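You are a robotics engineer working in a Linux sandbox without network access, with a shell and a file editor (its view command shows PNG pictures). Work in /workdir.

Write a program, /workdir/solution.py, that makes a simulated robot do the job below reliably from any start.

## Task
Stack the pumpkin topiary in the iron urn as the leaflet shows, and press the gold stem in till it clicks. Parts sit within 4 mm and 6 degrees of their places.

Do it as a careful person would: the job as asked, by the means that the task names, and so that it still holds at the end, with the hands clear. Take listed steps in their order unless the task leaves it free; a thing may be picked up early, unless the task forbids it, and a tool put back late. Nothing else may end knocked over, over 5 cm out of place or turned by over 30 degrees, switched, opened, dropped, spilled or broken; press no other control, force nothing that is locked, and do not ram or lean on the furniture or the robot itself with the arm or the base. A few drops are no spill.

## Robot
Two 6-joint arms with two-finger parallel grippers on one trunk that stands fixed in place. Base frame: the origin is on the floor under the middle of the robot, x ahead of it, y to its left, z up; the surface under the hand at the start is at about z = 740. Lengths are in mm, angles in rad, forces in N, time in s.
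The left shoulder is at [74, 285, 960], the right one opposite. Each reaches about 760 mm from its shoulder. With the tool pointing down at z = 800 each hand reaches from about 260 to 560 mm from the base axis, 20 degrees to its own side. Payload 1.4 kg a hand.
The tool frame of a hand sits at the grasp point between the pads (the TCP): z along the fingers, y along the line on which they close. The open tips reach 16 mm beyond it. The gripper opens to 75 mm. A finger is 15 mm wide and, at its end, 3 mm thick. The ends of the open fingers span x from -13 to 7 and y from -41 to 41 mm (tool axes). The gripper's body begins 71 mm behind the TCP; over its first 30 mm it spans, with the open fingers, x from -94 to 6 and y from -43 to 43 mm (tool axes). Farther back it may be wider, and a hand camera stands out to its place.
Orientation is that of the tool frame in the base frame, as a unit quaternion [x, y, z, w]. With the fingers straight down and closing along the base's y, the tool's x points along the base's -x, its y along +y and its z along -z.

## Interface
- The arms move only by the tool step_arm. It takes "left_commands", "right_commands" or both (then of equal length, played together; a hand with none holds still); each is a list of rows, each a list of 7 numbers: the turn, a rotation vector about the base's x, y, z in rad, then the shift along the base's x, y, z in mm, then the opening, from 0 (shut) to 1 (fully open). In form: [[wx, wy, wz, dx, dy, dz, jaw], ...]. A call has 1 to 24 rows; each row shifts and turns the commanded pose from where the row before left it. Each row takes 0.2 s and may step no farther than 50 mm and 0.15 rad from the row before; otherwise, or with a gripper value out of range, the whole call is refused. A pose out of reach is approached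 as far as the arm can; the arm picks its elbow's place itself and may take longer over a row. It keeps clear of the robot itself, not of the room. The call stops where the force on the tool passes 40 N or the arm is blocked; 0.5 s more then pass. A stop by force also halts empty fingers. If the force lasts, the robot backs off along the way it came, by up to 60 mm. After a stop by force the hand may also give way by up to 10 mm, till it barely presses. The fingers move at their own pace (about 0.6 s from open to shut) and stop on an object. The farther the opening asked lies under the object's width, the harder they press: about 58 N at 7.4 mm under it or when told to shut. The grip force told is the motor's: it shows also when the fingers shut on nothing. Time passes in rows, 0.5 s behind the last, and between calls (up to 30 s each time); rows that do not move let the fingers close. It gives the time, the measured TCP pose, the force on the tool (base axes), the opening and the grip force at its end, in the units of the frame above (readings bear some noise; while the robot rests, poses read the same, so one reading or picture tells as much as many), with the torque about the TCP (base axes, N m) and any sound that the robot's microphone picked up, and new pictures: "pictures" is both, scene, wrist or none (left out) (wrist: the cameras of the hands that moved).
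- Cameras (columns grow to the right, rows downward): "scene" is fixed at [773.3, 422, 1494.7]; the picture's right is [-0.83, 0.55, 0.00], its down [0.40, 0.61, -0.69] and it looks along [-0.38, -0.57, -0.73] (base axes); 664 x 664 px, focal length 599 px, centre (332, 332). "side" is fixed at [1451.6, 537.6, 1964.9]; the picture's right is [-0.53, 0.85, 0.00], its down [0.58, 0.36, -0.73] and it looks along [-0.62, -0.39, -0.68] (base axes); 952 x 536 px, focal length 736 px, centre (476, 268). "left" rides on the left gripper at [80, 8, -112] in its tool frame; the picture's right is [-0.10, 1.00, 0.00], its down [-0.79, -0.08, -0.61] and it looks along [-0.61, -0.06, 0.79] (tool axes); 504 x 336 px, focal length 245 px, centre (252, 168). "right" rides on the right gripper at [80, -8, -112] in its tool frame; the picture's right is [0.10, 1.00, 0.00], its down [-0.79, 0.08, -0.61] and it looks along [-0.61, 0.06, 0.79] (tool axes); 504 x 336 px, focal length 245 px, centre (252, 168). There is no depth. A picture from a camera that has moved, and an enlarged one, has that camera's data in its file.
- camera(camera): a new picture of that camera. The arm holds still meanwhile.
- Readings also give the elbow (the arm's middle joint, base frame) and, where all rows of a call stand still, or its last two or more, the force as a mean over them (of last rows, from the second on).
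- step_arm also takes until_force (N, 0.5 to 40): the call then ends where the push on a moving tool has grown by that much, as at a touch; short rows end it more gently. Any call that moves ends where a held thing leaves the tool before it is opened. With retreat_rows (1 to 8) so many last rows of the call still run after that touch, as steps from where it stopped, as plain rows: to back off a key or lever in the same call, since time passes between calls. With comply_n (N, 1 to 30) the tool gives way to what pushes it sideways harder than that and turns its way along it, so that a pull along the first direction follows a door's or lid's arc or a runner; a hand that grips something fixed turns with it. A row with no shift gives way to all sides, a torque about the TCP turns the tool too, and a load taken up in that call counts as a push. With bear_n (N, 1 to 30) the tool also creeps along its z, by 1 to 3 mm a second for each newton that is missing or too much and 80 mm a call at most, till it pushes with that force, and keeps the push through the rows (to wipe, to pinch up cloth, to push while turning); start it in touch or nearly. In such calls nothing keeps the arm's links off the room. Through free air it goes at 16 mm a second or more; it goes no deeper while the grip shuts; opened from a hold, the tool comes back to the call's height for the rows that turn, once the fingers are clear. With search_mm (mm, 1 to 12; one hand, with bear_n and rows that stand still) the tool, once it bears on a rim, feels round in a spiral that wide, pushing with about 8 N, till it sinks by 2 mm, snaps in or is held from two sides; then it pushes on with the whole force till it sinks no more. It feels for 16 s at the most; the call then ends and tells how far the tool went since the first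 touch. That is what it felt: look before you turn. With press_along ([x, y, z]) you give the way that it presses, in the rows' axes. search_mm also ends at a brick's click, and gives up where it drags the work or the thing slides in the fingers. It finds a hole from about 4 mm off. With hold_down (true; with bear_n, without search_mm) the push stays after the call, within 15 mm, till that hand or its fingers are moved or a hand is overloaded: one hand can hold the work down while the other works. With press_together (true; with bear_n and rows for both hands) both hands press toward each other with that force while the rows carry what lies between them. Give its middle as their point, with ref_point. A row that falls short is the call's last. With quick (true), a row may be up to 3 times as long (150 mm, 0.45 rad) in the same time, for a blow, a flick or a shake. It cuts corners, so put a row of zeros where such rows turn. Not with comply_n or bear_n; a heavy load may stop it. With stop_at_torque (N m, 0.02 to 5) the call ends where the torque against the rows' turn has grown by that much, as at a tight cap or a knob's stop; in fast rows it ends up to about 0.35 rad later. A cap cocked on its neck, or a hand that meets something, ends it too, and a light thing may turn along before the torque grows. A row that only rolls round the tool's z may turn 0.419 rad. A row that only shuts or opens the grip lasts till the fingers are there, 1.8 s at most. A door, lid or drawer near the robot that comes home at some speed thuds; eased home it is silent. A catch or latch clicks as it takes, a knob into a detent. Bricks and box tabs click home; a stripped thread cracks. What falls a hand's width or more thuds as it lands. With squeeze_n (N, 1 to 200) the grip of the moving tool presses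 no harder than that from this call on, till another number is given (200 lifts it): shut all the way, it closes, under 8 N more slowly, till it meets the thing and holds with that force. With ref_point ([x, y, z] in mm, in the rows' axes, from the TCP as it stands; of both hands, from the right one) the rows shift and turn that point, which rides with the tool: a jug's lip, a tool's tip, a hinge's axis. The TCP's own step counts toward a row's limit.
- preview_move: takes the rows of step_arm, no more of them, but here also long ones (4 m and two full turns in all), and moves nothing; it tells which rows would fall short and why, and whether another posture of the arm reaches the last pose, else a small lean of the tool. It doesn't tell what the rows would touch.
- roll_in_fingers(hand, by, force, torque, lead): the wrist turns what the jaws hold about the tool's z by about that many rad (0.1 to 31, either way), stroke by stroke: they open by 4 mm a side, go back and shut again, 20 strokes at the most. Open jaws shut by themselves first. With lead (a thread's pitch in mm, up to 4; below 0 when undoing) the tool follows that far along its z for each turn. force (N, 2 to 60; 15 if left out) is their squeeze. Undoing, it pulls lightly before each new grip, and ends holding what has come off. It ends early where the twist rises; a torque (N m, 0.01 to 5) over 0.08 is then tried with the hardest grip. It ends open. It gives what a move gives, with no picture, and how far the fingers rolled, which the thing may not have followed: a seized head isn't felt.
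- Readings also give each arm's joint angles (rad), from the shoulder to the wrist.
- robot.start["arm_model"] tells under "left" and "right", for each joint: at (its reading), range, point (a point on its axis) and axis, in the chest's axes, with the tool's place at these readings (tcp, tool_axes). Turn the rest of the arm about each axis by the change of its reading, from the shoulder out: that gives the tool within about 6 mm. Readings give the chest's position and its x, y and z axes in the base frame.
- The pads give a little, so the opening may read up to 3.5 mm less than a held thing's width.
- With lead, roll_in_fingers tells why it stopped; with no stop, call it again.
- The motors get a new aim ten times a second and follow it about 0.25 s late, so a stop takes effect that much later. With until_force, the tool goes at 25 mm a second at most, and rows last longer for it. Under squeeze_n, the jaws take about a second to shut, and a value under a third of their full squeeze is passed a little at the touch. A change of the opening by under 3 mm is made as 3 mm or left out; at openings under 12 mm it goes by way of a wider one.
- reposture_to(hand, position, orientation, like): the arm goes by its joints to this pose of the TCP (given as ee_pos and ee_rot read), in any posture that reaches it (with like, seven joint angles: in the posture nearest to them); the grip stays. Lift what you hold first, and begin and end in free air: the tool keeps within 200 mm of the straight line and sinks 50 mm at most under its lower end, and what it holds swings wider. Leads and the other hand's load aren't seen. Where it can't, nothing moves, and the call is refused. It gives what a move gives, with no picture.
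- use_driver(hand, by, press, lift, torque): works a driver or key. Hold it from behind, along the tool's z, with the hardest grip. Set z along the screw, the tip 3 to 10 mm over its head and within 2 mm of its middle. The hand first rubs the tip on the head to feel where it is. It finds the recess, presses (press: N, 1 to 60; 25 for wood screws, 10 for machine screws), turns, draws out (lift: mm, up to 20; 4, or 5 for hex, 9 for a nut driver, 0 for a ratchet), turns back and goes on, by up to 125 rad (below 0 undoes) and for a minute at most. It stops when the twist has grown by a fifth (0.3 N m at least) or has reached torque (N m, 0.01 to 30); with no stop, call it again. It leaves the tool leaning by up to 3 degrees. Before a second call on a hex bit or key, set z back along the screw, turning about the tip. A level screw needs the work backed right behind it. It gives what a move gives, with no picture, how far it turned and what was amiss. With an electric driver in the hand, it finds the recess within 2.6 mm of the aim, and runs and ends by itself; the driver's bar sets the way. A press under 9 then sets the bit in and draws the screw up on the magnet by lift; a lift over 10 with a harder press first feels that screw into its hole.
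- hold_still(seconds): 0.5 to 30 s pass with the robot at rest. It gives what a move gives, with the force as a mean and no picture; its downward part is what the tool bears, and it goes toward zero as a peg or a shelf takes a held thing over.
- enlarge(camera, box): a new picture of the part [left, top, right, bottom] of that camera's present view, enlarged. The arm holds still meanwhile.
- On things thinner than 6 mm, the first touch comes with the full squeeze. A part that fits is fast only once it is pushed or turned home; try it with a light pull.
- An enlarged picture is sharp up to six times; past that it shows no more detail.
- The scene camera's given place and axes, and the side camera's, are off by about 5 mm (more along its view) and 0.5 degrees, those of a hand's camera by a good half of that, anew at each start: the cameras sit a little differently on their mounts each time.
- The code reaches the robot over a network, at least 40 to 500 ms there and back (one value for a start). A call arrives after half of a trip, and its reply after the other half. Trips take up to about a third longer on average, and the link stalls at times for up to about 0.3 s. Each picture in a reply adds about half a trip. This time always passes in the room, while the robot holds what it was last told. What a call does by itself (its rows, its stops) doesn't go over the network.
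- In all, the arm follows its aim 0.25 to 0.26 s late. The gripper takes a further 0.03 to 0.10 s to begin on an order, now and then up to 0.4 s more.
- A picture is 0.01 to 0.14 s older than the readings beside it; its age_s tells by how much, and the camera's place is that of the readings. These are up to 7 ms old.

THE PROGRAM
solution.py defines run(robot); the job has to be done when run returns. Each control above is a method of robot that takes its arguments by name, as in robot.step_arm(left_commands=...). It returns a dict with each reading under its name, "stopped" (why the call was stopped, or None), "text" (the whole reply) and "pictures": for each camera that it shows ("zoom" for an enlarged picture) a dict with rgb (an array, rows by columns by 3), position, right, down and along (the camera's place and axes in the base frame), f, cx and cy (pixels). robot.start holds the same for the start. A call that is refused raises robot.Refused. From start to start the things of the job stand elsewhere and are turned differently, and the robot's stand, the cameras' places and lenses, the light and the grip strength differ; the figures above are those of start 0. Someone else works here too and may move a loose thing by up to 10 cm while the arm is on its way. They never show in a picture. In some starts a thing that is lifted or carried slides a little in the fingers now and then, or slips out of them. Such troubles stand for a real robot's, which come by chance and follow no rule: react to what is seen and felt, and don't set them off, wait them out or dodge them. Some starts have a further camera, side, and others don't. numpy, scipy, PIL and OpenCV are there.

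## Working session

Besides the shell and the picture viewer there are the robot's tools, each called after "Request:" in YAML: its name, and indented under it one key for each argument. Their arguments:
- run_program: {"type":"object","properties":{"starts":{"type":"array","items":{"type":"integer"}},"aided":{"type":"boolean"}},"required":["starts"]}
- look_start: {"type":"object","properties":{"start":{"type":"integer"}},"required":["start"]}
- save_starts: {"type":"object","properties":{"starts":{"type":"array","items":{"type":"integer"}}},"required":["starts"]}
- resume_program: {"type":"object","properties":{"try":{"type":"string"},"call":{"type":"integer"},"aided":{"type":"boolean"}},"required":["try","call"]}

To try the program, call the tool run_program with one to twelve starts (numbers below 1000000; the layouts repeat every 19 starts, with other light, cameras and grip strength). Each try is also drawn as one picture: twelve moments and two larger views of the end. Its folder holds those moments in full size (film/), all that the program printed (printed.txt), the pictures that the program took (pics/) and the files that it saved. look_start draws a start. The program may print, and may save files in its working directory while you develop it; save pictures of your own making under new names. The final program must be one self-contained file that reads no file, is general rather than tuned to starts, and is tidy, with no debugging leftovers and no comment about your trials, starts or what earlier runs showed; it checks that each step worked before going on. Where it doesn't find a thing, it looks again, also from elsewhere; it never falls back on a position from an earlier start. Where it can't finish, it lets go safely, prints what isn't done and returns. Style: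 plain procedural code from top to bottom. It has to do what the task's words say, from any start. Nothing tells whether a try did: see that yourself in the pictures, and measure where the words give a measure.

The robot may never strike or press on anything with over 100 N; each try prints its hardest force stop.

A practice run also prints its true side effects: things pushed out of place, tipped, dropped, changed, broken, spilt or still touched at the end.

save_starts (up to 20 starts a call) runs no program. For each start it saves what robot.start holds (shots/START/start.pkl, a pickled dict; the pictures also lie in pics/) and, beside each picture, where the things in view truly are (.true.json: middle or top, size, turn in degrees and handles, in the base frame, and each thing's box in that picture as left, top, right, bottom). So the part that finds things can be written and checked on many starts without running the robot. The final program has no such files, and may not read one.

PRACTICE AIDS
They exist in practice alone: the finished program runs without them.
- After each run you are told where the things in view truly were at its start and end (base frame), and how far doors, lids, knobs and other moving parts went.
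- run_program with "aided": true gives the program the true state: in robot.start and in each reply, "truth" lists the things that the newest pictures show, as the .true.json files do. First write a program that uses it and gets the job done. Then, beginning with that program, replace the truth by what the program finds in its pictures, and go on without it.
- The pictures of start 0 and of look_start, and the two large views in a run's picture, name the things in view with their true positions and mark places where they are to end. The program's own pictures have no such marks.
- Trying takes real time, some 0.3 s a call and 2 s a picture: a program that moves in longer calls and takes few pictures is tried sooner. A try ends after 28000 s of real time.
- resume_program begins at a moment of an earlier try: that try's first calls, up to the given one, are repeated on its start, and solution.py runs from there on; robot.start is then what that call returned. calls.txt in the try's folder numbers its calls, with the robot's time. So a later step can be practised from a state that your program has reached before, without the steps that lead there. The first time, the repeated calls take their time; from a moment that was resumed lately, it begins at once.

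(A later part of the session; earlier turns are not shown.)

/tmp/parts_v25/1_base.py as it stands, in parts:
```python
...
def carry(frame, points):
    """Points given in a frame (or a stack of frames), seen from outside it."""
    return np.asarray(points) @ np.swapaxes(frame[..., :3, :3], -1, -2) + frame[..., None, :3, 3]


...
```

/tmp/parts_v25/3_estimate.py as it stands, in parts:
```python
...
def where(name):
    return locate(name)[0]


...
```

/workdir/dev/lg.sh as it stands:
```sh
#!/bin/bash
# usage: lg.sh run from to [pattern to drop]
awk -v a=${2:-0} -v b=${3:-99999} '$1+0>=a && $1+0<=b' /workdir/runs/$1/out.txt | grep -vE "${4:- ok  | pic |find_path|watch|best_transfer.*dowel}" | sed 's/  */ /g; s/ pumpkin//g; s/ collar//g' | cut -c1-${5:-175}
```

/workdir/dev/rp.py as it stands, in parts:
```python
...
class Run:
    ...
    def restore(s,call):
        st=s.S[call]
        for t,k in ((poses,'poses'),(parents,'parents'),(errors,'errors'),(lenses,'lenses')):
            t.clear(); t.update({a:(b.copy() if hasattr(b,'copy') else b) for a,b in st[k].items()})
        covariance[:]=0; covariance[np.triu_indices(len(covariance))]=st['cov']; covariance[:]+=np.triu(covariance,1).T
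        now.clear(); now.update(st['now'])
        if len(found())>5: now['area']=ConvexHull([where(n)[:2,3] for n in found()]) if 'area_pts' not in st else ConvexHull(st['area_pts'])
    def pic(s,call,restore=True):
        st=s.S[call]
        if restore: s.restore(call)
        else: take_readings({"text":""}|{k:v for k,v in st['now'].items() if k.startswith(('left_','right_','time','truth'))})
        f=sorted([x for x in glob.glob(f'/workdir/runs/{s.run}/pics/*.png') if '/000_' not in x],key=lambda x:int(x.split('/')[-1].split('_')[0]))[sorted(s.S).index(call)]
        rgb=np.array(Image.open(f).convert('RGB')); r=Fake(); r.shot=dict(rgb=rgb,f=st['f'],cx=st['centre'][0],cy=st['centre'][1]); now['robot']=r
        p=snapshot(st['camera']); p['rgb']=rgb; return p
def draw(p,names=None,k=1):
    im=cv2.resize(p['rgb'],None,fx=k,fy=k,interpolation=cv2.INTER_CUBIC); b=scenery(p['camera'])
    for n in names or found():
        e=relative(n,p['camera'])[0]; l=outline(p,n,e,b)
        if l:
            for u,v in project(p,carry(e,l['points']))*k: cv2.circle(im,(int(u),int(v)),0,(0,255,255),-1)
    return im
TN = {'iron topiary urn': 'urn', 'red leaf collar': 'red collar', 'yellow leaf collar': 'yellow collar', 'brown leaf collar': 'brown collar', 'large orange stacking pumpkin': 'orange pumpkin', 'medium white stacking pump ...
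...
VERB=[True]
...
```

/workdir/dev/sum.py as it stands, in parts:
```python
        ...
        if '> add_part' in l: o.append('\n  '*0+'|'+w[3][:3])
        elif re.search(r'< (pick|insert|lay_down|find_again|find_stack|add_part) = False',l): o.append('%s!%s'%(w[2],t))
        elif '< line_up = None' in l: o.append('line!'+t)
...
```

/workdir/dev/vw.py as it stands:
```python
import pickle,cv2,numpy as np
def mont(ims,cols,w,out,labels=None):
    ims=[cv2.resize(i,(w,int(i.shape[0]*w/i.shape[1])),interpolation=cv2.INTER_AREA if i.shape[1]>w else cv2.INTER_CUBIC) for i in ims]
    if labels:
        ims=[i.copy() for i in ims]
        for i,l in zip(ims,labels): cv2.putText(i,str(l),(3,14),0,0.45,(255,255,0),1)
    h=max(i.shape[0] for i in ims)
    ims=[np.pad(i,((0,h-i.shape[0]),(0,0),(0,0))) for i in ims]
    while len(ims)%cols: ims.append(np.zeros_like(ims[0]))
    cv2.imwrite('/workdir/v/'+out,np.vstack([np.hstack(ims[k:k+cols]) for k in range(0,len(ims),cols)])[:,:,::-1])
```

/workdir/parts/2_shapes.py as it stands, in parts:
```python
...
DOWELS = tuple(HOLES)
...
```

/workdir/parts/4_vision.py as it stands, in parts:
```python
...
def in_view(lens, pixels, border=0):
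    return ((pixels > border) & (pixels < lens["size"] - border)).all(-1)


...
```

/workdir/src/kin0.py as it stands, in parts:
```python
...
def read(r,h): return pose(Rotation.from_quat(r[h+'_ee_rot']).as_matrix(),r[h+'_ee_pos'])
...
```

Request:
run_program:
  starts: [95,97,99,100,102,104,106,107,109,110,111,113]
  aided: true

```text
start 95: the program ran to its end; ended at 741 s after 549 calls; force stops 0; side effects: none; picture: runs/033_start95/film.png
truly, at the start (base frame, mm): iron topiary urn middle [346.0, -91.0, 789.0], turned -66.0 degrees; dowel middle [236.0, -150.0, 769.0], turned -126.0 degrees; red leaf collar middle [522.0, 20.0, 747.0], turned -96.0 degrees; large orange stacking pumpkin middle [398.0, -390.0, 766.0], turned -157.0 degrees; dowel middle [203.0, -195.0, 769.0], turned -126.0 degrees; yellow leaf collar middle [667.0, -90.0, 747.0], turned -159.0 degrees; medium white stacking pumpkin middle [419.0, -184.0, 763.0], turned 116.0 degrees; dowel middle [171.0, -239.0, 769.0], turned -126.0 degrees; brown leaf collar middle [538.0, -263.0, 747.0], turned 68.0 degrees; small green stacking pumpkin middle [254.0, -403.0, 760.0], turned 153.0 degrees; gold stem middle [348.0, -291.0, 748.0], turned 70.0 degrees; dowel holder middle [203.0, -195.0, 751.0], turned -126.0 degrees; stem rest middle [163.0, -417.0, 748.0], turned -135.0 degrees; topiary leaflet middle [748.0, -323.0, 873.0], turned -132.0 degrees
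truly, at the end (base frame, mm): iron topiary urn middle [346.0, -91.0, 789.0], turned -66.0 degrees; dowel middle [345.0, -91.0, 969.0], turned -152.0 degrees; red leaf collar middle [345.0, -91.0, 845.0], turned -96.0 degrees; large orange stacking pumpkin middle [346.0, -91.0, 878.0], turned -117.0 degrees; dowel middle [346.0, -91.0, 844.0], turned -127.0 degrees; yellow leaf collar middle [345.0, -91.0, 911.0], turned -155.0 degrees; medium white stacking pumpkin middle [346.0, -91.0, 941.0], turned 135.0 degrees; dowel middle [346.0, -91.0, 909.0], turned 142.0 degrees; brown leaf collar middle [346.0, -91.0, 971.0], turned 84.0 degrees; small green stacking pumpkin middle [345.0, -92.0, 998.0], turned -117.0 degrees; gold stem middle [343.0, -93.0, 1031.0], turned -150.0 degrees; dowel holder middle [233.0, -195.0, 751.0], turned -126.0 degrees; stem rest middle [163.0, -417.0, 748.0], turned -135.0 degrees
The topiary is stacked and the stem has clicked in.

start 97: the program ran to its end; ended at 994 s after 783 calls; force stops 0; side effects: none; picture: runs/033_start97/film.png
truly, at the start (base frame, mm): iron topiary urn middle [406.0, 93.0, 789.0], turned 146.0 degrees; dowel middle [423.0, -77.0, 769.0], turned -96.0 degrees; red leaf collar middle [427.0, 260.0, 747.0], turned -177.0 degrees; large orange stacking pumpkin middle [587.0, -74.0, 766.0], turned -82.0 degrees; dowel middle [417.0, -132.0, 769.0], turned -96.0 degrees; yellow leaf collar middle [577.0, 507.0, 747.0], turned 90.0 degrees; medium white stacking pumpkin middle [497.0, -148.0, 763.0], turned 91.0 degrees; dowel middle [412.0, -186.0, 769.0], turned -96.0 degrees; brown leaf collar middle [577.0, 371.0, 747.0], turned -55.0 degrees; small green stacking pumpkin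 middle [638.0, -160.0, 760.0], turned -108.0 degrees; gold stem middle [455.0, -299.0, 748.0], turned -163.0 degrees; dowel holder middle [417.0, -132.0, 751.0], turned -96.0 degrees; stem rest middle [510.0, -230.0, 748.0], turned -90.0 degrees
truly, at the end (base frame, mm): iron topiary urn middle [406.0, 93.0, 789.0], turned 146.0 degrees; red leaf collar middle [406.0, 93.0, 845.0], turned 145.0 degrees; large orange stacking pumpkin middle [406.0, 94.0, 878.0], turned -32.0 degrees; dowel middle [406.0, 93.0, 843.0], turned -89.0 degrees; yellow leaf collar middle [406.0, 92.0, 911.0], turned 85.0 degrees; medium white stacking pumpkin middle [407.0, 92.0, 941.0], turned 109.0 degrees; dowel middle [406.0, 93.0, 910.0], turned -86.0 degrees; brown leaf collar middle [407.0, 91.0, 971.0], turned -94.0 degrees; small green stacking pumpkin middle [408.0, 91.0, 998.0], turned -67.0 degrees; gold stem middle [406.0, 91.0, 1031.0], turned -177.0 degrees; dowel holder middle [413.0, -132.0, 751.0], turned -96.0 degrees; stem rest middle [510.0, -230.0, 748.0], turned -90.0 degrees
The topiary is stacked and the stem has clicked in.

start 99: the program ran to its end; ended at 779 s after 628 calls; force stops 0; side effects: none; picture: runs/033_start99/film.png
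truly, at the start (base frame, mm): iron topiary urn middle [316.0, 115.0, 789.0], turned 155.0 degrees; dowel middle [333.0, -25.0, 769.0], turned -81.0 degrees; red leaf collar middle [354.0, 313.0, 747.0], turned 44.0 degrees; large orange stacking pumpkin middle [482.0, -148.0, 766.0], turned -75.0 degrees; dowel middle [342.0, -79.0, 769.0], turned -81.0 degrees; yellow leaf collar middle [538.0, 411.0, 747.0], turned -66.0 degrees; medium white stacking pumpkin middle [549.0, 104.0, 763.0], turned -57.0 degrees; dowel middle [350.0, -134.0, 769.0], turned -81.0 degrees; brown leaf collar middle [532.0, 257.0, 747.0], turned -49.0 degrees; small green stacking pumpkin middle [287.0, -214.0, 760.0], turned 114.0 degrees; gold stem middle [609.0, -50.0, 748.0], turned 21.0 degrees; stem rest middle [410.0, -230.0, 748.0], turned -90.0 degrees; dowel holder middle [342.0, -79.0, 751.0], turned -81.0 degrees
truly, at the end (base frame, mm): iron topiary urn middle [316.0, 115.0, 789.0], turned 155.0 degrees; dowel middle [316.0, 115.0, 969.0], turned -73.0 degrees; red leaf collar middle [316.0, 114.0, 845.0], turned 6.0 degrees; large orange stacking pumpkin middle [315.0, 115.0, 878.0], turned -76.0 degrees; dowel middle [316.0, 115.0, 844.0], turned -91.0 degrees; yellow leaf collar middle [315.0, 115.0, 911.0], turned -115.0 degrees; medium white stacking pumpkin middle [316.0, 116.0, 941.0], turned 167.0 degrees; dowel middle [316.0, 115.0, 910.0], turned -71.0 degrees; brown leaf collar middle [316.0, 115.0, 971.0], turned -54.0 degrees; small green stacking pumpkin middle [315.0, 114.0, 998.0], turned 139.0 degrees; gold stem middle [315.0, 116.0, 1031.0], turned 86.0 degrees
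The topiary is stacked and the stem has clicked in.

start 100: the program ran to its end; ended at 795 s after 559 calls; force stops 0; side effects: none; picture: runs/033_start100/film.png
truly, at the start (base frame, mm): iron topiary urn middle [334.0, 111.0, 789.0], turned -118.0 degrees; dowel middle [386.0, -92.0, 769.0], turned -92.0 degrees; red leaf collar middle [384.0, 423.0, 747.0], turned -91.0 degrees; large orange stacking pumpkin middle [508.0, -202.0, 766.0], turned -90.0 degrees; dowel middle [384.0, -147.0, 769.0], turned -92.0 degrees; yellow leaf collar middle [560.0, 423.0, 747.0], turned -47.0 degrees; medium white stacking pumpkin middle [374.0, -20.0, 763.0], turned -83.0 degrees; dowel middle [382.0, -202.0, 769.0], turned -92.0 degrees; brown leaf collar middle [539.0, 237.0, 747.0], turned 178.0 degrees; small green stacking pumpkin middle [565.0, 80.0, 760.0], turned -156.0 degrees; gold stem middle [489.0, -28.0, 748.0], turned 87.0 degrees; stem rest middle [410.0, -280.0, 748.0], turned -90.0 degrees; dowel holder middle [384.0, -147.0, 751.0], turned -92.0 degrees
truly, at the end (base frame, mm): iron topiary urn middle [334.0, 111.0, 789.0], turned -118.0 degrees; dowel middle [333.0, 112.0, 969.0], turned -96.0 degrees; red leaf collar middle [334.0, 110.0, 845.0], turned -118.0 degrees; large orange stacking pumpkin middle [335.0, 111.0, 878.0], turned -83.0 degrees; dowel middle [334.0, 111.0, 844.0], turned -83.0 degrees; yellow leaf collar middle [334.0, 111.0, 911.0], turned -58.0 degrees; medium white stacking pumpkin middle [334.0, 111.0, 941.0], turned -83.0 degrees; dowel middle [334.0, 111.0, 910.0], turned -86.0 degrees; brown leaf collar middle [334.0, 111.0, 971.0], turned -178.0 degrees; small green stacking pumpkin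 middle [332.0, 112.0, 998.0], turned -176.0 degrees; gold stem middle [331.0, 111.0, 1031.0], turned -137.0 degrees; dowel holder middle [382.0, -145.0, 751.0], turned -92.0 degrees; stem rest middle [410.0, -280.0, 748.0], turned -90.0 degrees
The topiary is stacked and the stem has clicked in.

start 102: the program ran to its end; ended at 956 s after 611 calls; force stops 0; side effects: none; picture: runs/033_start102/film.png
truly, at the start (base frame, mm): iron topiary urn middle [469.0, 87.0, 789.0], turned 150.0 degrees; dowel middle [390.0, -115.0, 769.0], turned -73.0 degrees; red leaf collar middle [593.0, 408.0, 747.0], turned 56.0 degrees; large orange stacking pumpkin middle [577.0, -284.0, 766.0], turned -99.0 degrees; dowel middle [406.0, -168.0, 769.0], turned -73.0 degrees; yellow leaf collar middle [392.0, 431.0, 747.0], turned 160.0 degrees; medium white stacking pumpkin middle [326.0, 18.0, 763.0], turned -53.0 degrees; dowel middle [422.0, -220.0, 769.0], turned -73.0 degrees; brown leaf collar middle [386.0, 285.0, 747.0], turned -35.0 degrees; small green stacking pumpkin middle [269.0, -91.0, 760.0], turned -11.0 degrees; gold stem middle [563.0, -77.0, 748.0], turned 5.0 degrees; stem rest middle [410.0, -330.0, 748.0], turned -90.0 degrees; dowel holder middle [406.0, -168.0, 751.0], turned -73.0 degrees
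truly, at the end (base frame, mm): iron topiary urn middle [469.0, 87.0, 789.0], turned 150.0 degrees; dowel middle [469.0, 87.0, 969.0], turned -62.0 degrees; red leaf collar middle [470.0, 86.0, 845.0], turned 30.0 degrees; large orange stacking pumpkin middle [471.0, 87.0, 878.0], turned -30.0 degrees; dowel middle [470.0, 87.0, 844.0], turned -70.0 degrees; yellow leaf collar middle [469.0, 87.0, 911.0], turned 149.0 degrees; medium white stacking pumpkin middle [470.0, 87.0, 941.0], turned -27.0 degrees; dowel middle [470.0, 87.0, 909.0], turned 4.0 degrees; brown leaf collar middle [469.0, 87.0, 971.0], turned -30.0 degrees; small green stacking pumpkin middle [469.0, 87.0, 998.0], turned 5.0 degrees; gold stem middle [467.0, 88.0, 1031.0], turned 165.0 degrees; dowel holder middle [403.0, -169.0, 751.0], turned -72.0 degrees; stem rest middle [410.0, -330.0, 748.0], turned -90.0 degrees
The topiary is stacked and the stem has clicked in.

start 104: the program ran to its end; ended at 835 s after 497 calls; force stops 0; side effects: none; picture: runs/033_start104/film.png
truly, at the start (base frame, mm): iron topiary urn middle [377.0, 9.0, 789.0], turned 78.0 degrees; dowel middle [270.0, -110.0, 769.0], turned -115.0 degrees; red leaf collar middle [281.0, 331.0, 747.0], turned -37.0 degrees; large orange stacking pumpkin middle [369.0, -195.0, 766.0], turned -113.0 degrees; dowel middle [246.0, -160.0, 769.0], turned -115.0 degrees; yellow leaf collar middle [509.0, 358.0, 747.0], turned 150.0 degrees; medium white stacking pumpkin middle [537.0, 87.0, 763.0], turned -20.0 degrees; dowel middle [222.0, -210.0, 769.0], turned -115.0 degrees; brown leaf collar middle [267.0, 150.0, 747.0], turned 157.0 degrees; small green stacking pumpkin middle [409.0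, 201.0, 760.0], turned -155.0 degrees; gold stem middle [491.0, -59.0, 748.0], turned 167.0 degrees; stem rest middle [360.0, -280.0, 748.0], turned -90.0 degrees; dowel holder middle [246.0, -160.0, 751.0], turned -115.0 degrees
truly, at the end (base frame, mm): iron topiary urn middle [377.0, 9.0, 789.0], turned 78.0 degrees; dowel middle [377.0, 9.0, 969.0], turned -114.0 degrees; red leaf collar middle [376.0, 9.0, 845.0], turned -76.0 degrees; large orange stacking pumpkin middle [377.0, 10.0, 878.0], turned -84.0 degrees; dowel middle [377.0, 9.0, 844.0], turned -111.0 degrees; yellow leaf collar middle [376.0, 9.0, 911.0], turned 108.0 degrees; medium white stacking pumpkin middle [377.0, 8.0, 941.0], turned -11.0 degrees; dowel middle [377.0, 9.0, 910.0], turned -50.0 degrees; brown leaf collar middle [376.0, 9.0, 971.0], turned 168.0 degrees; small green stacking pumpkin middle [377.0, 10.0, 998.0], turned -154.0 degrees; gold stem middle [374.0, 10.0, 1031.0], turned 171.0 degrees; dowel holder middle [243.0, -160.0, 751.0], turned -116.0 degrees; stem rest middle [360.0, -280.0, 748.0], turned -90.0 degrees
The topiary is stacked and the stem has clicked in.

start 106: the program ran to its end; ended at 725 s after 563 calls; force stops 0; side effects: none; picture: runs/033_start106/film.png
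truly, at the start (base frame, mm): iron topiary urn middle [467.0, 272.0, 789.0], turned 143.0 degrees; dowel middle [318.0, -38.0, 769.0], turned -82.0 degrees; red leaf collar middle [367.0, 118.0, 747.0], turned 179.0 degrees; large orange stacking pumpkin middle [535.0, -238.0, 766.0], turned -92.0 degrees; dowel middle [325.0, -93.0, 769.0], turned -82.0 degrees; yellow leaf collar middle [499.0, 449.0, 747.0], turned 134.0 degrees; medium white stacking pumpkin middle [507.0, -129.0, 763.0], turned -59.0 degrees; dowel middle [332.0, -147.0, 769.0], turned -82.0 degrees; brown leaf collar middle [546.0, 55.0, 747.0], turned 118.0 degrees; small green stacking pumpkin middle [418.0, -207.0, 760.0], turned 146.0 degrees; gold stem middle [672.0, -234.0, 748.0], turned -137.0 degrees; stem rest middle [460.0, -280.0, 748.0], turned -90.0 degrees; dowel holder middle [325.0, -93.0, 751.0], turned -82.0 degrees
truly, at the end (base frame, mm): iron topiary urn middle [467.0, 272.0, 789.0], turned 143.0 degrees; dowel middle [468.0, 272.0, 969.0], turned -78.0 degrees; red leaf collar middle [467.0, 273.0, 845.0], turned -157.0 degrees; large orange stacking pumpkin middle [467.0, 272.0, 878.0], turned -34.0 degrees; dowel middle [467.0, 272.0, 843.0], turned -74.0 degrees; yellow leaf collar middle [468.0, 272.0, 911.0], turned 142.0 degrees; medium white stacking pumpkin middle [468.0, 272.0, 941.0], turned -38.0 degrees; dowel middle [468.0, 272.0, 910.0], turned -56.0 degrees; brown leaf collar middle [468.0, 272.0, 971.0], turned 142.0 degrees; small green stacking pumpkin middle [468.0, 271.0, 998.0], turned -176.0 degrees; gold stem middle [470.0, 270.0, 1031.0], turned -42.0 degrees; dowel holder middle [323.0, -91.0, 751.0], turned -82.0 degrees; stem rest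 middle [460.0, -280.0, 748.0], turned -90.0 degrees
The topiary is stacked and the stem has clicked in.

start 107: the program ran to its end; ended at 677 s after 557 calls; force stops 0; side effects: none; picture: runs/033_start107/film.png
truly, at the start (base frame, mm): iron topiary urn middle [515.0, 83.0, 789.0], turned 95.0 degrees; dowel middle [246.0, -60.0, 769.0], turned -61.0 degrees; red leaf collar middle [264.0, 197.0, 747.0], turned 30.0 degrees; large orange stacking pumpkin middle [403.0, -160.0, 766.0], turned -123.0 degrees; dowel middle [272.0, -108.0, 769.0], turned -61.0 degrees; yellow leaf collar middle [472.0, 449.0, 747.0], turned 113.0 degrees; medium white stacking pumpkin middle [389.0, 88.0, 763.0], turned 76.0 degrees; dowel middle [299.0, -156.0, 769.0], turned -61.0 degrees; brown leaf collar middle [419.0, 275.0, 747.0], turned 36.0 degrees; small green stacking pumpkin middle [286.0, 68.0, 760.0], turned -116.0 degrees; gold stem middle [388.0, -2.0, 748.0], turned -89.0 degrees; stem rest middle [360.0, -280.0, 748.0], turned -90.0 degrees; dowel holder middle [272.0, -108.0, 751.0], turned -61.0 degrees
truly, at the end (base frame, mm): iron topiary urn middle [515.0, 83.0, 789.0], turned 95.0 degrees; dowel middle [515.0, 83.0, 969.0], turned -20.0 degrees; red leaf collar middle [515.0, 83.0, 845.0], turned 34.0 degrees; large orange stacking pumpkin middle [516.0, 83.0, 878.0], turned -120.0 degrees; dowel middle [516.0, 83.0, 844.0], turned -48.0 degrees; yellow leaf collar middle [516.0, 83.0, 911.0], turned 95.0 degrees; medium white stacking pumpkin middle [516.0, 84.0, 941.0], turned 97.0 degrees; dowel middle [516.0, 83.0, 910.0], turned -52.0 degrees; brown leaf collar middle [516.0, 83.0, 971.0], turned 36.0 degrees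; small green stacking pumpkin middle [515.0, 82.0, 998.0], turned -120.0 degrees; gold stem middle [515.0, 84.0, 1031.0], turned 96.0 degrees; dowel holder middle [271.0, -105.0, 751.0], turned -61.0 degrees; stem rest middle [360.0, -280.0, 748.0], turned -90.0 degrees; topiary leaflet middle [698.0, -24.0, 873.0], turned -90.0 degrees
The topiary is stacked and the stem has clicked in.

start 109: the program ran to its end; ended at 343 s after 294 calls; force stops 0; side effects: none; picture: runs/033_start109/film.png
truly, at the start (base frame, mm): iron topiary urn middle [407.0, 23.0, 789.0], turned -61.0 degrees; dowel middle [448.0, -154.0, 769.0], turned -41.0 degrees; red leaf collar middle [318.0, 142.0, 747.0], turned -41.0 degrees; large orange stacking pumpkin middle [744.0, -63.0, 766.0], turned -69.0 degrees; dowel middle [489.0, -190.0, 769.0], turned -41.0 degrees; yellow leaf collar middle [212.0, 410.0, 747.0], turned 151.0 degrees; medium white stacking pumpkin middle [585.0, -107.0, 763.0], turned 174.0 degrees; dowel middle [531.0, -226.0, 769.0], turned -41.0 degrees; brown leaf collar middle [418.0, 294.0, 747.0], turned 93.0 degrees; small green stacking pumpkin middle [524.0, 101.0, 760.0], turned -19.0 degrees; gold stem middle [637.0, -17.0, 748.0], turned 145.0 degrees; dowel holder middle [489.0, -190.0, 751.0], turned -41.0 degrees
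truly, at the end (base frame, mm): iron topiary urn middle [407.0, 23.0, 789.0], turned -61.0 degrees; dowel middle [446.0, -154.0, 769.0], turned -41.0 degrees; red leaf collar middle [415.0, 33.0, 868.0], turned -56.0 degrees; large orange stacking pumpkin middle [744.0, -63.0, 766.0], turned -69.0 degrees; dowel middle [407.0, 23.0, 844.0], turned -152.0 degrees; yellow leaf collar middle [212.0, 410.0, 747.0], turned 151.0 degrees; medium white stacking pumpkin middle [585.0, -107.0, 763.0], turned 174.0 degrees; dowel middle [530.0, -226.0, 769.0], turned -41.0 degrees; brown leaf collar middle [418.0, 294.0, 747.0], turned 93.0 degrees; small green stacking pumpkin middle [524.0, 101.0, 760.0], turned -19.0 degrees; gold stem middle [637.0, -17.0, 748.0], turned 145.0 degrees; dowel holder middle [488.0, -190.0, 751.0], turned -41.0 degrees; topiary leaflet middle [700.0, 344.0, 873.0], turned -48.0 degrees
Not done: red collar, orange pumpkin, second dowel, yellow collar, white pumpkin, third dowel, brown collar, green pumpkin, gold stem

start 110: the program ran to its end; ended at 1018 s after 680 calls; force stops 0; side effects: none; picture: runs/033_start110/film.png
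truly, at the start (base frame, mm): iron topiary urn middle [640.0, 107.0, 789.0], turned -144.0 degrees; dowel middle [364.0, -89.0, 769.0], turned -88.0 degrees; red leaf collar middle [390.0, 216.0, 747.0], turned -98.0 degrees; large orange stacking pumpkin middle [647.0, -180.0, 766.0], turned -111.0 degrees; dowel middle [365.0, -144.0, 769.0], turned -88.0 degrees; yellow leaf collar middle [561.0, 442.0, 747.0], turned 71.0 degrees; medium white stacking pumpkin middle [390.0, 8.0, 763.0], turned 130.0 degrees; dowel middle [367.0, -199.0, 769.0], turned -88.0 degrees; brown leaf collar middle [621.0, 290.0, 747.0], turned 8.0 degrees; small green stacking pumpkin middle [507.0, 181.0, 760.0], turned 93.0 degrees; gold stem middle [515.0, 16.0, 748.0], turned -167.0 degrees; dowel holder middle [365.0, -144.0, 751.0], turned -88.0 degrees; stem rest middle [510.0, -230.0, 748.0], turned -90.0 degrees
truly, at the end (base frame, mm): iron topiary urn middle [640.0, 107.0, 789.0], turned -144.0 degrees; dowel middle [639.0, 107.0, 969.0], turned -74.0 degrees; red leaf collar middle [641.0, 107.0, 845.0], turned -113.0 degrees; large orange stacking pumpkin middle [641.0, 107.0, 878.0], turned -51.0 degrees; dowel middle [640.0, 107.0, 844.0], turned -65.0 degrees; yellow leaf collar middle [640.0, 106.0, 911.0], turned 67.0 degrees; medium white stacking pumpkin middle [640.0, 107.0, 941.0], turned 157.0 degrees; dowel middle [640.0, 107.0, 910.0], turned -57.0 degrees; brown leaf collar middle [639.0, 107.0, 971.0], turned 6.0 degrees; small green stacking pumpkin middle [638.0, 107.0, 998.0], turned 90.0 degrees; gold stem middle [637.0, 108.0, 1031.0], turned 147.0 degrees; stem rest middle [510.0, -230.0, 748.0], turned -90.0 degrees; dowel holder middle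 [363.0, -140.0, 751.0], turned -89.0 degrees
The topiary is stacked and the stem has clicked in.

start 111: the program ran to its end; ended at 179 s after 166 calls; force stops 0; side effects: none; picture: runs/033_start111/film.png
truly, at the start (base frame, mm): iron topiary urn middle [481.0, -14.0, 789.0], turned 121.0 degrees; dowel middle [417.0, -135.0, 769.0], turned -103.0 degrees; red leaf collar middle [428.0, 314.0, 747.0], turned -103.0 degrees; large orange stacking pumpkin middle [672.0, -109.0, 766.0], turned -97.0 degrees; dowel middle [404.0, -189.0, 769.0], turned -103.0 degrees; yellow leaf collar middle [660.0, 364.0, 747.0], turned -157.0 degrees; medium white stacking pumpkin middle [455.0, 119.0, 763.0], turned 169.0 degrees; dowel middle [392.0, -243.0, 769.0], turned -103.0 degrees; brown leaf collar middle [649.0, 149.0, 747.0], turned -29.0 degrees; small green stacking pumpkin middle [647.0, 40.0, 760.0], turned 24.0 degrees; gold stem middle [464.0, -361.0, 748.0], turned 90.0 degrees; dowel holder middle [404.0, -189.0, 751.0], turned -103.0 degrees; stem rest middle [510.0, -280.0, 748.0], turned -90.0 degrees
truly, at the end (base frame, mm): iron topiary urn middle [481.0, -14.0, 789.0], turned 121.0 degrees; dowel middle [416.0, -135.0, 769.0], turned -103.0 degrees; red leaf collar middle [428.0, 314.0, 747.0], turned -103.0 degrees; large orange stacking pumpkin middle [672.0, -109.0, 766.0], turned -97.0 degrees; dowel middle [484.0, -14.0, 843.0], turned -11.0 degrees; yellow leaf collar middle [660.0, 364.0, 747.0], turned -157.0 degrees; medium white stacking pumpkin middle [455.0, 119.0, 763.0], turned 169.0 degrees; dowel middle [391.0, -243.0, 769.0], turned -103.0 degrees; brown leaf collar middle [649.0, 149.0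, 747.0], turned -29.0 degrees; small green stacking pumpkin middle [647.0, 40.0, 760.0], turned 24.0 degrees; gold stem middle [464.0, -361.0, 748.0], turned 90.0 degrees; dowel holder middle [403.0, -189.0, 751.0], turned -103.0 degrees; stem rest middle [510.0, -280.0, 748.0], turned -90.0 degrees
Not done: middle dowel, red collar, orange pumpkin, second dowel, yellow collar, white pumpkin, third dowel, brown collar, green pumpkin, gold stem

start 113: the program ran to its end; ended at 466 s after 445 calls; force stops 0; side effects: none; picture: runs/033_start113/film.png
truly, at the start (base frame, mm): iron topiary urn middle [483.0, 184.0, 789.0], turned -82.0 degrees; dowel middle [322.0, 6.0, 769.0], turned -92.0 degrees; red leaf collar middle [421.0, 424.0, 747.0], turned 29.0 degrees; large orange stacking pumpkin middle [547.0, -159.0, 766.0], turned -88.0 degrees; dowel middle [320.0, -49.0, 769.0], turned -92.0 degrees; yellow leaf collar middle [622.0, 548.0, 747.0], turned 57.0 degrees; medium white stacking pumpkin middle [634.0, -149.0, 763.0], turned 100.0 degrees; dowel middle [318.0, -104.0, 769.0], turned -92.0 degrees; brown leaf collar middle [628.0, 152.0, 747.0], turned 144.0 degrees; small green stacking pumpkin middle [571.0, -8.0, 760.0], turned -99.0 degrees; gold stem middle [397.0, 189.0, 748.0], turned 158.0 degrees; dowel holder middle [320.0, -49.0, 751.0], turned -92.0 degrees; stem rest middle [460.0, -180.0, 748.0], turned -90.0 degrees
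truly, at the end (base frame, mm): iron topiary urn middle [483.0, 184.0, 789.0], turned -82.0 degrees; dowel middle [321.0, 7.0, 769.0], turned -93.0 degrees; red leaf collar middle [483.0, 185.0, 845.0], turned 38.0 degrees; large orange stacking pumpkin middle [483.0, 184.0, 878.0], turned -80.0 degrees; dowel middle [483.0, 184.0, 844.0], turned -90.0 degrees; yellow leaf collar middle [622.0, 548.0, 747.0], turned 57.0 degrees; medium white stacking pumpkin middle [634.0, -149.0, 763.0], turned 100.0 degrees; dowel middle [322.0, -96.0, 767.0], turned -5.0 degrees; brown leaf collar middle [628.0, 152.0, 747.0], turned 144.0 degrees; small green stacking pumpkin middle [571.0, -8.0, 760.0], turned -99.0 degrees; gold stem middle [397.0, 189.0, 748.0], turned 158.0 degrees; dowel holder middle [319.0, -48.0, 751.0], turned -92.0 degrees; stem rest middle [460.0, -180.0, 748.0], turned -90.0 degrees
Not done: second dowel, yellow collar, white pumpkin, third dowel, brown collar, green pumpkin, gold stem
```

```bash
cd /workdir; python dev/sum.py 033 700 | sed -E 's/lost@[0-9]+ //g; s/(line|insert)![0-9]+ //g; s/put_aside@[0-9]+ //g; s/find_again/FA/g'; cat > /tmp/t2.py <<'E'
exec(open('/workdir/dev/rp.py').read())
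ims=[]
for run,n in (('033_start109','red collar'),('033_start111','middle dowel'),('033_start113','second dowel')):
    R=Run(run); L=[]
    for c in sorted(R.S)[-40:]:
        st=R.S[c]; T=st['now']['truth']; T=T['things'] if isinstance(T,dict) else T
        ts=[t for t in T if TN.get(t['name'],t['name'])==('dowel' if n in DOWELS else n) and t['tilt']>5]
        if ts:
            R.restore(c); t=ts[0]; q=carry(inv(where(st['camera'])),[t['centre']])[0]; uv=q[:2]/q[2]*st['f']+st['centre']
            if in_view(st['lenses'][st['camera']],uv,40): L.append((st['f']/q[2],c,uv,t))
    s,c,uv,t=max(L,key=lambda l:l[0]); p=R.pic(c); print(run,c,t['centre'],t['tilt'])
    r=int(70*s); u,v=uv.astype(int); im=np.pad(p['rgb'],((r,r),(r,r),(0,0)))[v:v+2*r,u:u+2*r]
    ims.append(cv2.resize(im,(300,300),interpolation=cv2.INTER_CUBIC))
Image.fromarray(np.hstack(ims)).save('/workdir/v/a.png')
E
python /tmp/t2.py
```

```text
start100 |mid |red |ora FA@185 pick!185 DROP@215 <thud@215> FA@230 |sec DROP@310 |yel |whi |thi |bro |gre |gol FA@690 pick!690 misfit0.63@792 misfit0.65@792
start102 |mid |red |ora DROP@212 FA@225 |sec DROP@324 <thud@324> FA@338 lay_down@387 |yel |whi |thi |bro |gre misfit0.65@815 |gol pick!824 again@910 misfit0.86@927
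start104 |mid |red |ora FA@195 pick!195 |sec |yel |whi |thi |bro |gre |gol lay_down@737
start106 |mid |red |ora |sec |yel |whi |thi |bro |gre |gol lay_down@586 DROP@586 <thud@586> lay_down!590 FA@598 lay_down@624
start107 |mid |red |ora |sec |yel |whi |thi |bro |gre DROP@488 pick!493 FA@500 DROP@516 FA@528 |gol
start109 |mid DROP@57 <thud@57> FA@71 |red FA@161 FA@171 FA@180 FA@189 FA@200 lay_down@204 DROP@204 lay_down!209 FA@214 FA!214 add_part!343
start110 |mid |red |ora DROP@218 FA@230 again@313 |sec |yel DROP@452 FA@467 |whi |thi |bro |gre |gol lay_down@881
start111 |mid DROP@53 FA@66 FA!66 add_part!179
start113 |mid |red |ora |sec DROP@239 pick!243 FA@254 FA@266 FA!266 pick!266 FA@281 FA!281 FA@315 FA!315 pick!315 FA@324 FA!324 add_part!465
start95 |mid pick!43 pick!58 |red DROP@147 FA@162 FA!162 |ora |sec pick!330 |yel |whi |thi |bro |gre |gol
start97 |mid |red FA@102 pick!102 |ora DROP@185 <thud@185> FA@200 |sec |yel |whi |thi |bro DROP@542 <thud@542> FA@557 again@641 again@676 again@703 again@727 lay_down@743 FA@774 pick!774 |gre |gol
start99 |mid again@98 |red |ora |sec |yel |whi DROP@359 pick!364 FA@373 |thi |bro |gre |gol lay_down@641 DROP@641 lay_down!645 FA@654 lay_down@676 misfit0.86@767
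033_start109 240 [415.0, 33.0, 868.0] 40
033_start111 133 [484.0, -14.0, 843.0] 90
033_start113 408 [322.0, -96.0, 767.0] 90
```

View /workdir/v/a.png

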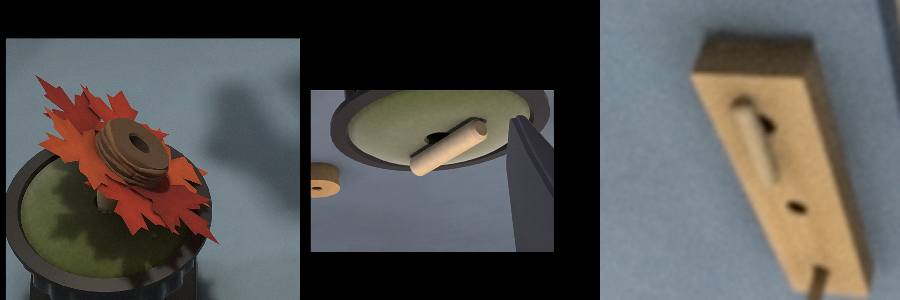

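```bash
cd /workdir && D=" ok  (yel|bro|whi|gre|ora|stem|gold|dowel h|third|second)|NO  (yel|bro|whi|gre|ora|stem|gold|third|second|dowel h)|find_path|watch|best_|step|seek"; dev/lg.sh 033_start109 112 172 "$D" 130 | head -70
```

```text
 112.5 - travel left [-0.61 0.15 2.41 -0.47 -0.2 -0.12] = True tcp [391.8 25. 891.9] F [0.3, -0.5, -0.3] open 8.6 
 113.5 - reach left P[393. 28.8 891.1]/120/134 2 = True miss [ 0.7 -1.2 1.3 0.1 -0.4 -0.3] 
 113.5 pic 75 left [0, 0, 504, 336]
 113.5 ok urn sup 0.64 col 0.33 sur 1.4 sh 0.52 e[-6.2 -3.1 0. ] t0/0
 113.5 ok middle dowel sup 0.96 col 0.56 sur 1.5 sh 0.67 e[-4.3 -3.6 -0.1] t4/4
 113.5 pic 76 right [183, 10, 342, 116]
 113.5 ok red + sup 0.83 col 0.59 sur 0.4 sh 1.00 e[-5.8 -1.7 -0. ] t0/0
 113.5 ok urn sup 0.65 col 0.57 sur 1.7 sh 0.98 e[-6.1 -3.1 0. ] t0/0
 113.5 ok middle dowel + sup 0.88 col 0.73 sur 1.1 sh 0.77 e[-5.3 -2.4 0.2] t3/4
 113.5 - cross_check left middle dowel urn = [2, 2] 
 116.5 - reach left P[391.7 30. 881. ]/116/135 1 = True miss [-0.1 0.1 0.6 0.1 0.4 0.1] 
 116.5 pic 79 left [0, 0, 504, 336]
 116.5 NO urn + sup 0.51 col 0.10 sur 1.2 sh 0.44 e[-6.1 -3.1 0. ] t0/0
 116.5 ok middle dowel + sup 0.97 col 0.51 sur 1.3 sh 0.64 e[-5.6 -3.4 -0.9] t0/0
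 116.5 pic 80 right [185, 10, 339, 113]
 116.5 ok red sup 0.82 col 0.61 sur 1.0 sh 0.98 e[-5.5 -1.9 -0. ] t0/0
 116.5 ok urn sup 0.68 col 0.58 sur 0.8 sh 0.97 e[-6.1 -3.1 0. ] t0/0
 116.5 ok middle dowel + sup 0.79 col 0.57 sur 1.0 sh 0.76 e[-5.7 -3.2 -0.8] t0/0
 116.5 pic 81 scene [245, 298, 362, 415]
 116.5 ok red sup 0.86 col 0.51 sur 1.3 sh 0.34 e[-5.5 -1.9 -0. ] t0/0
 116.5 ok urn sup 0.71 col 0.75 sur 4.3 sh 0.94 e[-6.2 -3.1 -0. ] t0/0
 116.5 ok middle dowel + sup 0.94 col 0.85 sur 2.2 sh 1.00 e[-5.8 -3. -0.7] t0/0
 116.5 - cross_check left middle dowel urn = [3, 2] 
 116.5 < line_up = P[400.9 20.1 819.6]/0/-101 
 119.5 - reach left P[391. 30.4 879.4]/116/135 0.60 = True miss [-0. -0.2 0.4 -0. -0. -0.1] 
 119.5 > lower left middle dowel P[400.9 20.1 819.6]/0/-101 18.30
 125.6 < lower = None off [-0. -0.4 0.2 -0.1 0.1 0. ] 
 125.6 > centre left middle dowel P[400.9 20.1 819.6]/0/-101
 125.6 - reach left P[390.9 30.1 858.4]/116/135 0.60 = True miss [-0.2 0.1 0.6 0.1 -0.1 -0. ] 
 125.6 < centre = None 
 127.3 - set_jaw left 27.80 = None tcp [391.4 30.5 857.9] F [-0.4, -0.5, 0.1] open 27.7 
 129.1 - reach left P[376.2 45.9 892.2]/116/136 3 = True miss [-1.5 1.4 1.2 0.3 0.2 -0.2] 
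 129.1 < insert = True 
 129.1 pic 92 left [149, 12, 341, 140]
 129.1 ok urn + sup 0.59 col 0.18 sur 0.1 sh 0.46 e[-6.2 -3. -0. ] t0/0
 129.1 ok middle dowel sup 0.93 col 0.62 sur 3.6 sh 0.58 e[-5.9 -2.7 -1.4] t0/0
 129.1 pic 93 right [210, 56, 294, 112]
 129.1 ok urn sup 0.69 col 0.58 sur 2.8 sh 0.69 e[-6.4 -2.9 -0. ] t0/0
 129.1 ok middle dowel + sup 0.71 col 0.79 sur 2.4 sh 0.68 e[-5.8 -2.7 -1.2] t0/0
 129.1 - cross_check left middle dowel = [2] 
 132.6 - travel left [-0.09 -0.61 2.43 0.62 -0.67 -1.01] = True tcp [292.8 204.6 980.8] F [-0.5, -0.4, -0.2] open 27.7 
 132.6 - misfit middle dowel 79.50 = 0.34 P[-0.2 -0.3 78.2]/0/137 e[-5.8 -2.7 -1.2] t0/0 
 132.6 < add_part = True [12.8s]
 132.6 > add_part red 98
 132.6 > pick left red P[-2.5 3.4 21.1]/152/126
 134.9 - set_jaw left 54.00 = None tcp [293. 205.3 981.8] F [-0.3, -0.9, -0.7] open 53.6 
 138.3 - travel left [-0.54 0.13 2.51 0. -0.05 -0.09] = True tcp [309.7 141.4 804.2] F [-2.3, 2.0, 0.6] open 53.6 
 138.3 pic 97 left [97, 0, 395, 198]
 138.3 ok red + sup 0.74 col 0.56 sur 1.8 sh 0.94 e[-6.1 -2.2 -0. ] t0/0
 138.3 - reach left P[308.4 142.3 801.1]/152/145 4 = True miss [-1.6 0.2 -3. 0.4 0.3 0.1] 
 140.0 - reach left P[308.4 142.3 781.1]/152/145 2 = True miss [ 1.2 0.2 0.9 0. -0.1 0.2] 
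 140.0 pic 99 left [111, 0, 388, 185]
 140.0 ok red sup 0.68 col 0.58 sur 1.1 sh 0.99 e[-6.1 -2.2 -0. ] t0/0
 141.6 - reach left P[308.4 142.2 761.1]/152/145 = True miss [-0.2 0.2 -0.5 -0. -0.2 -0.3] 
 143.7 - set_jaw left 0 = None tcp [308.8 142. 761.4] F [-0.4, 0.6, 1.6] open 33.8 
 147.5 - reach left P[308.8 142. 801.4]/152/146 3 = True miss [ 0.4 0.4 0.4 -0.2 0.1 -0.1] 
 147.5 < pick = True 
 147.5 > insert left red 98
 147.5 > line_up left red 98
 155.4 - travel left [-0.64 0.41 1.66 0.59 -0.18 -0.31] = True tcp [402.8 24.4 905.9] F [0.9, -0.4, -0.5] open 33.8 
 157.2 - reach left P[399.1 23.6 902. ]/152/125 2 = True miss [ 0.3 0.4 0.7 -0.1 -0.1 0.2] 
 157.2 pic 109 left [116, 24, 382, 201]
 157.2 ok urn + sup 0.80 col 0.51 sur 1.8 sh 0.32 e[-6.4 -2.9 -0. ] t0/0
 157.2 ok red + sup 0.71 col 0.61 sur 0.1 sh 0.94 e[-5.7 -3.6 -1.4] t0/0
 157.2 pic 110 right [200, 65, 292, 127]
 157.2 ok urn sup 0.75 col 0.46 sur 3.9 sh 0.44 e[-6.3 -3.1 -0. ] t0/0
 157.2 ok red + sup 0.61 col 0.55 sur 6.0 sh 0.77 e[-5.5 -3.1 -0.5] t0/0
 157.2 ok middle dowel + sup 0.79 col 0.52 sur 5.1 sh 0.28 e[-5.8 -2.9 -1.2] t0/0
 157.2 pic 111 scene [247, 260, 357, 371]
 157.2 ok urn sup 0.72 col 0.91 sur 3.0 sh 0.48 e[-6.2 -3. -0. ] t0/0
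```

```bash
cd /workdir && D=" ok  (urn|yel|bro|whi|gre|ora|stem|gold|dowel h|third|second)|NO  (yel|bro|whi|gre|ora|stem|gold|third|second|dowel h)|find_path|watch|best_|step|seek"; dev/lg.sh 033_start109 157.1 172 "$D" 110 | head -40; cat > /tmp/t7.py <<'E'
exec(open('/workdir/dev/rp.py').read())
R=Run(sys.argv[1]); VERB[0]=None; ims=[]
for c in map(int,sys.argv[2:]):
    p=R.pic(c); im=draw(p); ims.append(cv2.resize(im,None,fx=336/len(im),fy=336/len(im),interpolation=cv2.INTER_AREA))
Image.fromarray(np.hstack(ims)).save('/workdir/v/a.png')
E
cp /tmp/t7.py dev/show.py; python dev/show.py 033_start109 110 111 $(grep " pic " runs/033_start109/out.txt | awk '$1>158 && $1<162 && $4=="right" {print $3}' | head -1)
```

```text
 157.2 - reach left P[399.1 23.6 902. ]/152/125 2 = True miss [ 0.3 0.4 0.7 -0.1 -0.1 0.2] 
 157.2 pic 109 left [116, 24, 382, 201]
 157.2 ok red + sup 0.71 col 0.61 sur 0.1 sh 0.94 e[-5.7 -3.6 -1.4] t0/0
 157.2 pic 110 right [200, 65, 292, 127]
 157.2 ok red + sup 0.61 col 0.55 sur 6.0 sh 0.77 e[-5.5 -3.1 -0.5] t0/0
 157.2 ok middle dowel + sup 0.79 col 0.52 sur 5.1 sh 0.28 e[-5.8 -2.9 -1.2] t0/0
 157.2 pic 111 scene [247, 260, 357, 371]
 157.2 ok red + sup 0.72 col 0.66 sur 9.6 sh 0.93 e[-5.7 -3.2 -0.3] t0/0
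 157.2 pic 112 side [418, 162, 576, 251]
 157.2 ok red + sup 0.70 col 0.53 sur 1.9 sh 0.61 e[-5.5 -2.5 -0.3] t0/0
 157.2 - cross_check left red middle dowel = [4, 1] 
 161.3 - reach left P[399.8 23.9 893. ]/152/125 1 = True miss [ 0.1 0.3 0.6 0.1 -0.1 0.1] 
 161.3 pic 115 left [116, 23, 382, 201]
 161.3 ok red + sup 0.71 col 0.60 sur 0.3 sh 0.94 e[-5.3 -2.4 -0.1] t0/0
 161.3 pic 116 right [204, 65, 291, 123]
 161.3 ok red + sup 0.64 col 0.57 sur 2.0 sh 0.78 e[-5.2 -2.3 0.1] t0/0
 161.3 pic 117 scene [247, 265, 358, 376]
 161.3 ok red + sup 0.71 col 0.65 sur 9.8 sh 0.93 e[-5.3 -2.3 0.2] t0/0
 161.3 pic 118 side [418, 165, 576, 254]
 161.3 ok red + sup 0.68 col 0.52 sur 1.0 sh 0.60 e[-5.3 -2.2 0.2] t0/0
 161.3 - cross_check left red middle dowel = [4, 0] 
 161.3 > find_again urn (right)
 161.3 pic 119 right None
 161.3 ok red + sup 0.57 col 0.23 sur 0.2 sh 0.78 e[-5.3 -2.2 0.1] t0/0
 161.3 pic 120 right [183, 0, 351, 112]
 161.3 < find_again = True 
 161.3 < line_up = None [3.5s]
 161.3 > line_up left red 98
 165.9 - reach left P[400.7 24.3 901.9]/152/125 2 = True miss [-0.7 0.8 0.3 -0.1 -0.1 -0. ] 
 165.9 pic 123 left [116, 23, 382, 201]
 165.9 ok red + sup 0.71 col 0.60 sur 0.2 sh 0.94 e[-5.5 -2.4 -0.4] t0/0
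 165.9 pic 124 right [199, 66, 291, 127]
 165.9 ok red + sup 0.63 col 0.55 sur 1.8 sh 0.78 e[-5.9 -2.3 -0.4] t0/0
 165.9 ok middle dowel sup 0.87 col 0.49 sur 3.3 sh 0.23 e[-5.5 -2.6 -1.2] t0/0
 165.9 pic 125 scene [248, 261, 359, 372]
 165.9 ok red + sup 0.72 col 0.65 sur 9.8 sh 0.93 e[-6. -2.5 -0.3] t0/0
 165.9 pic 126 side [417, 163, 575, 252]
 165.9 ok red + sup 0.68 col 0.52 sur 0.6 sh 0.61 e[-6. -3.3 -0.3] t0/0
 165.9 - cross_check left red middle dowel = [4, 1] 
 171.2 - reach left P[399.5 23.2 893.2]/152/125 1 = True miss [ 0.7 0. -0.4 0.2 0. 0.1] 
```

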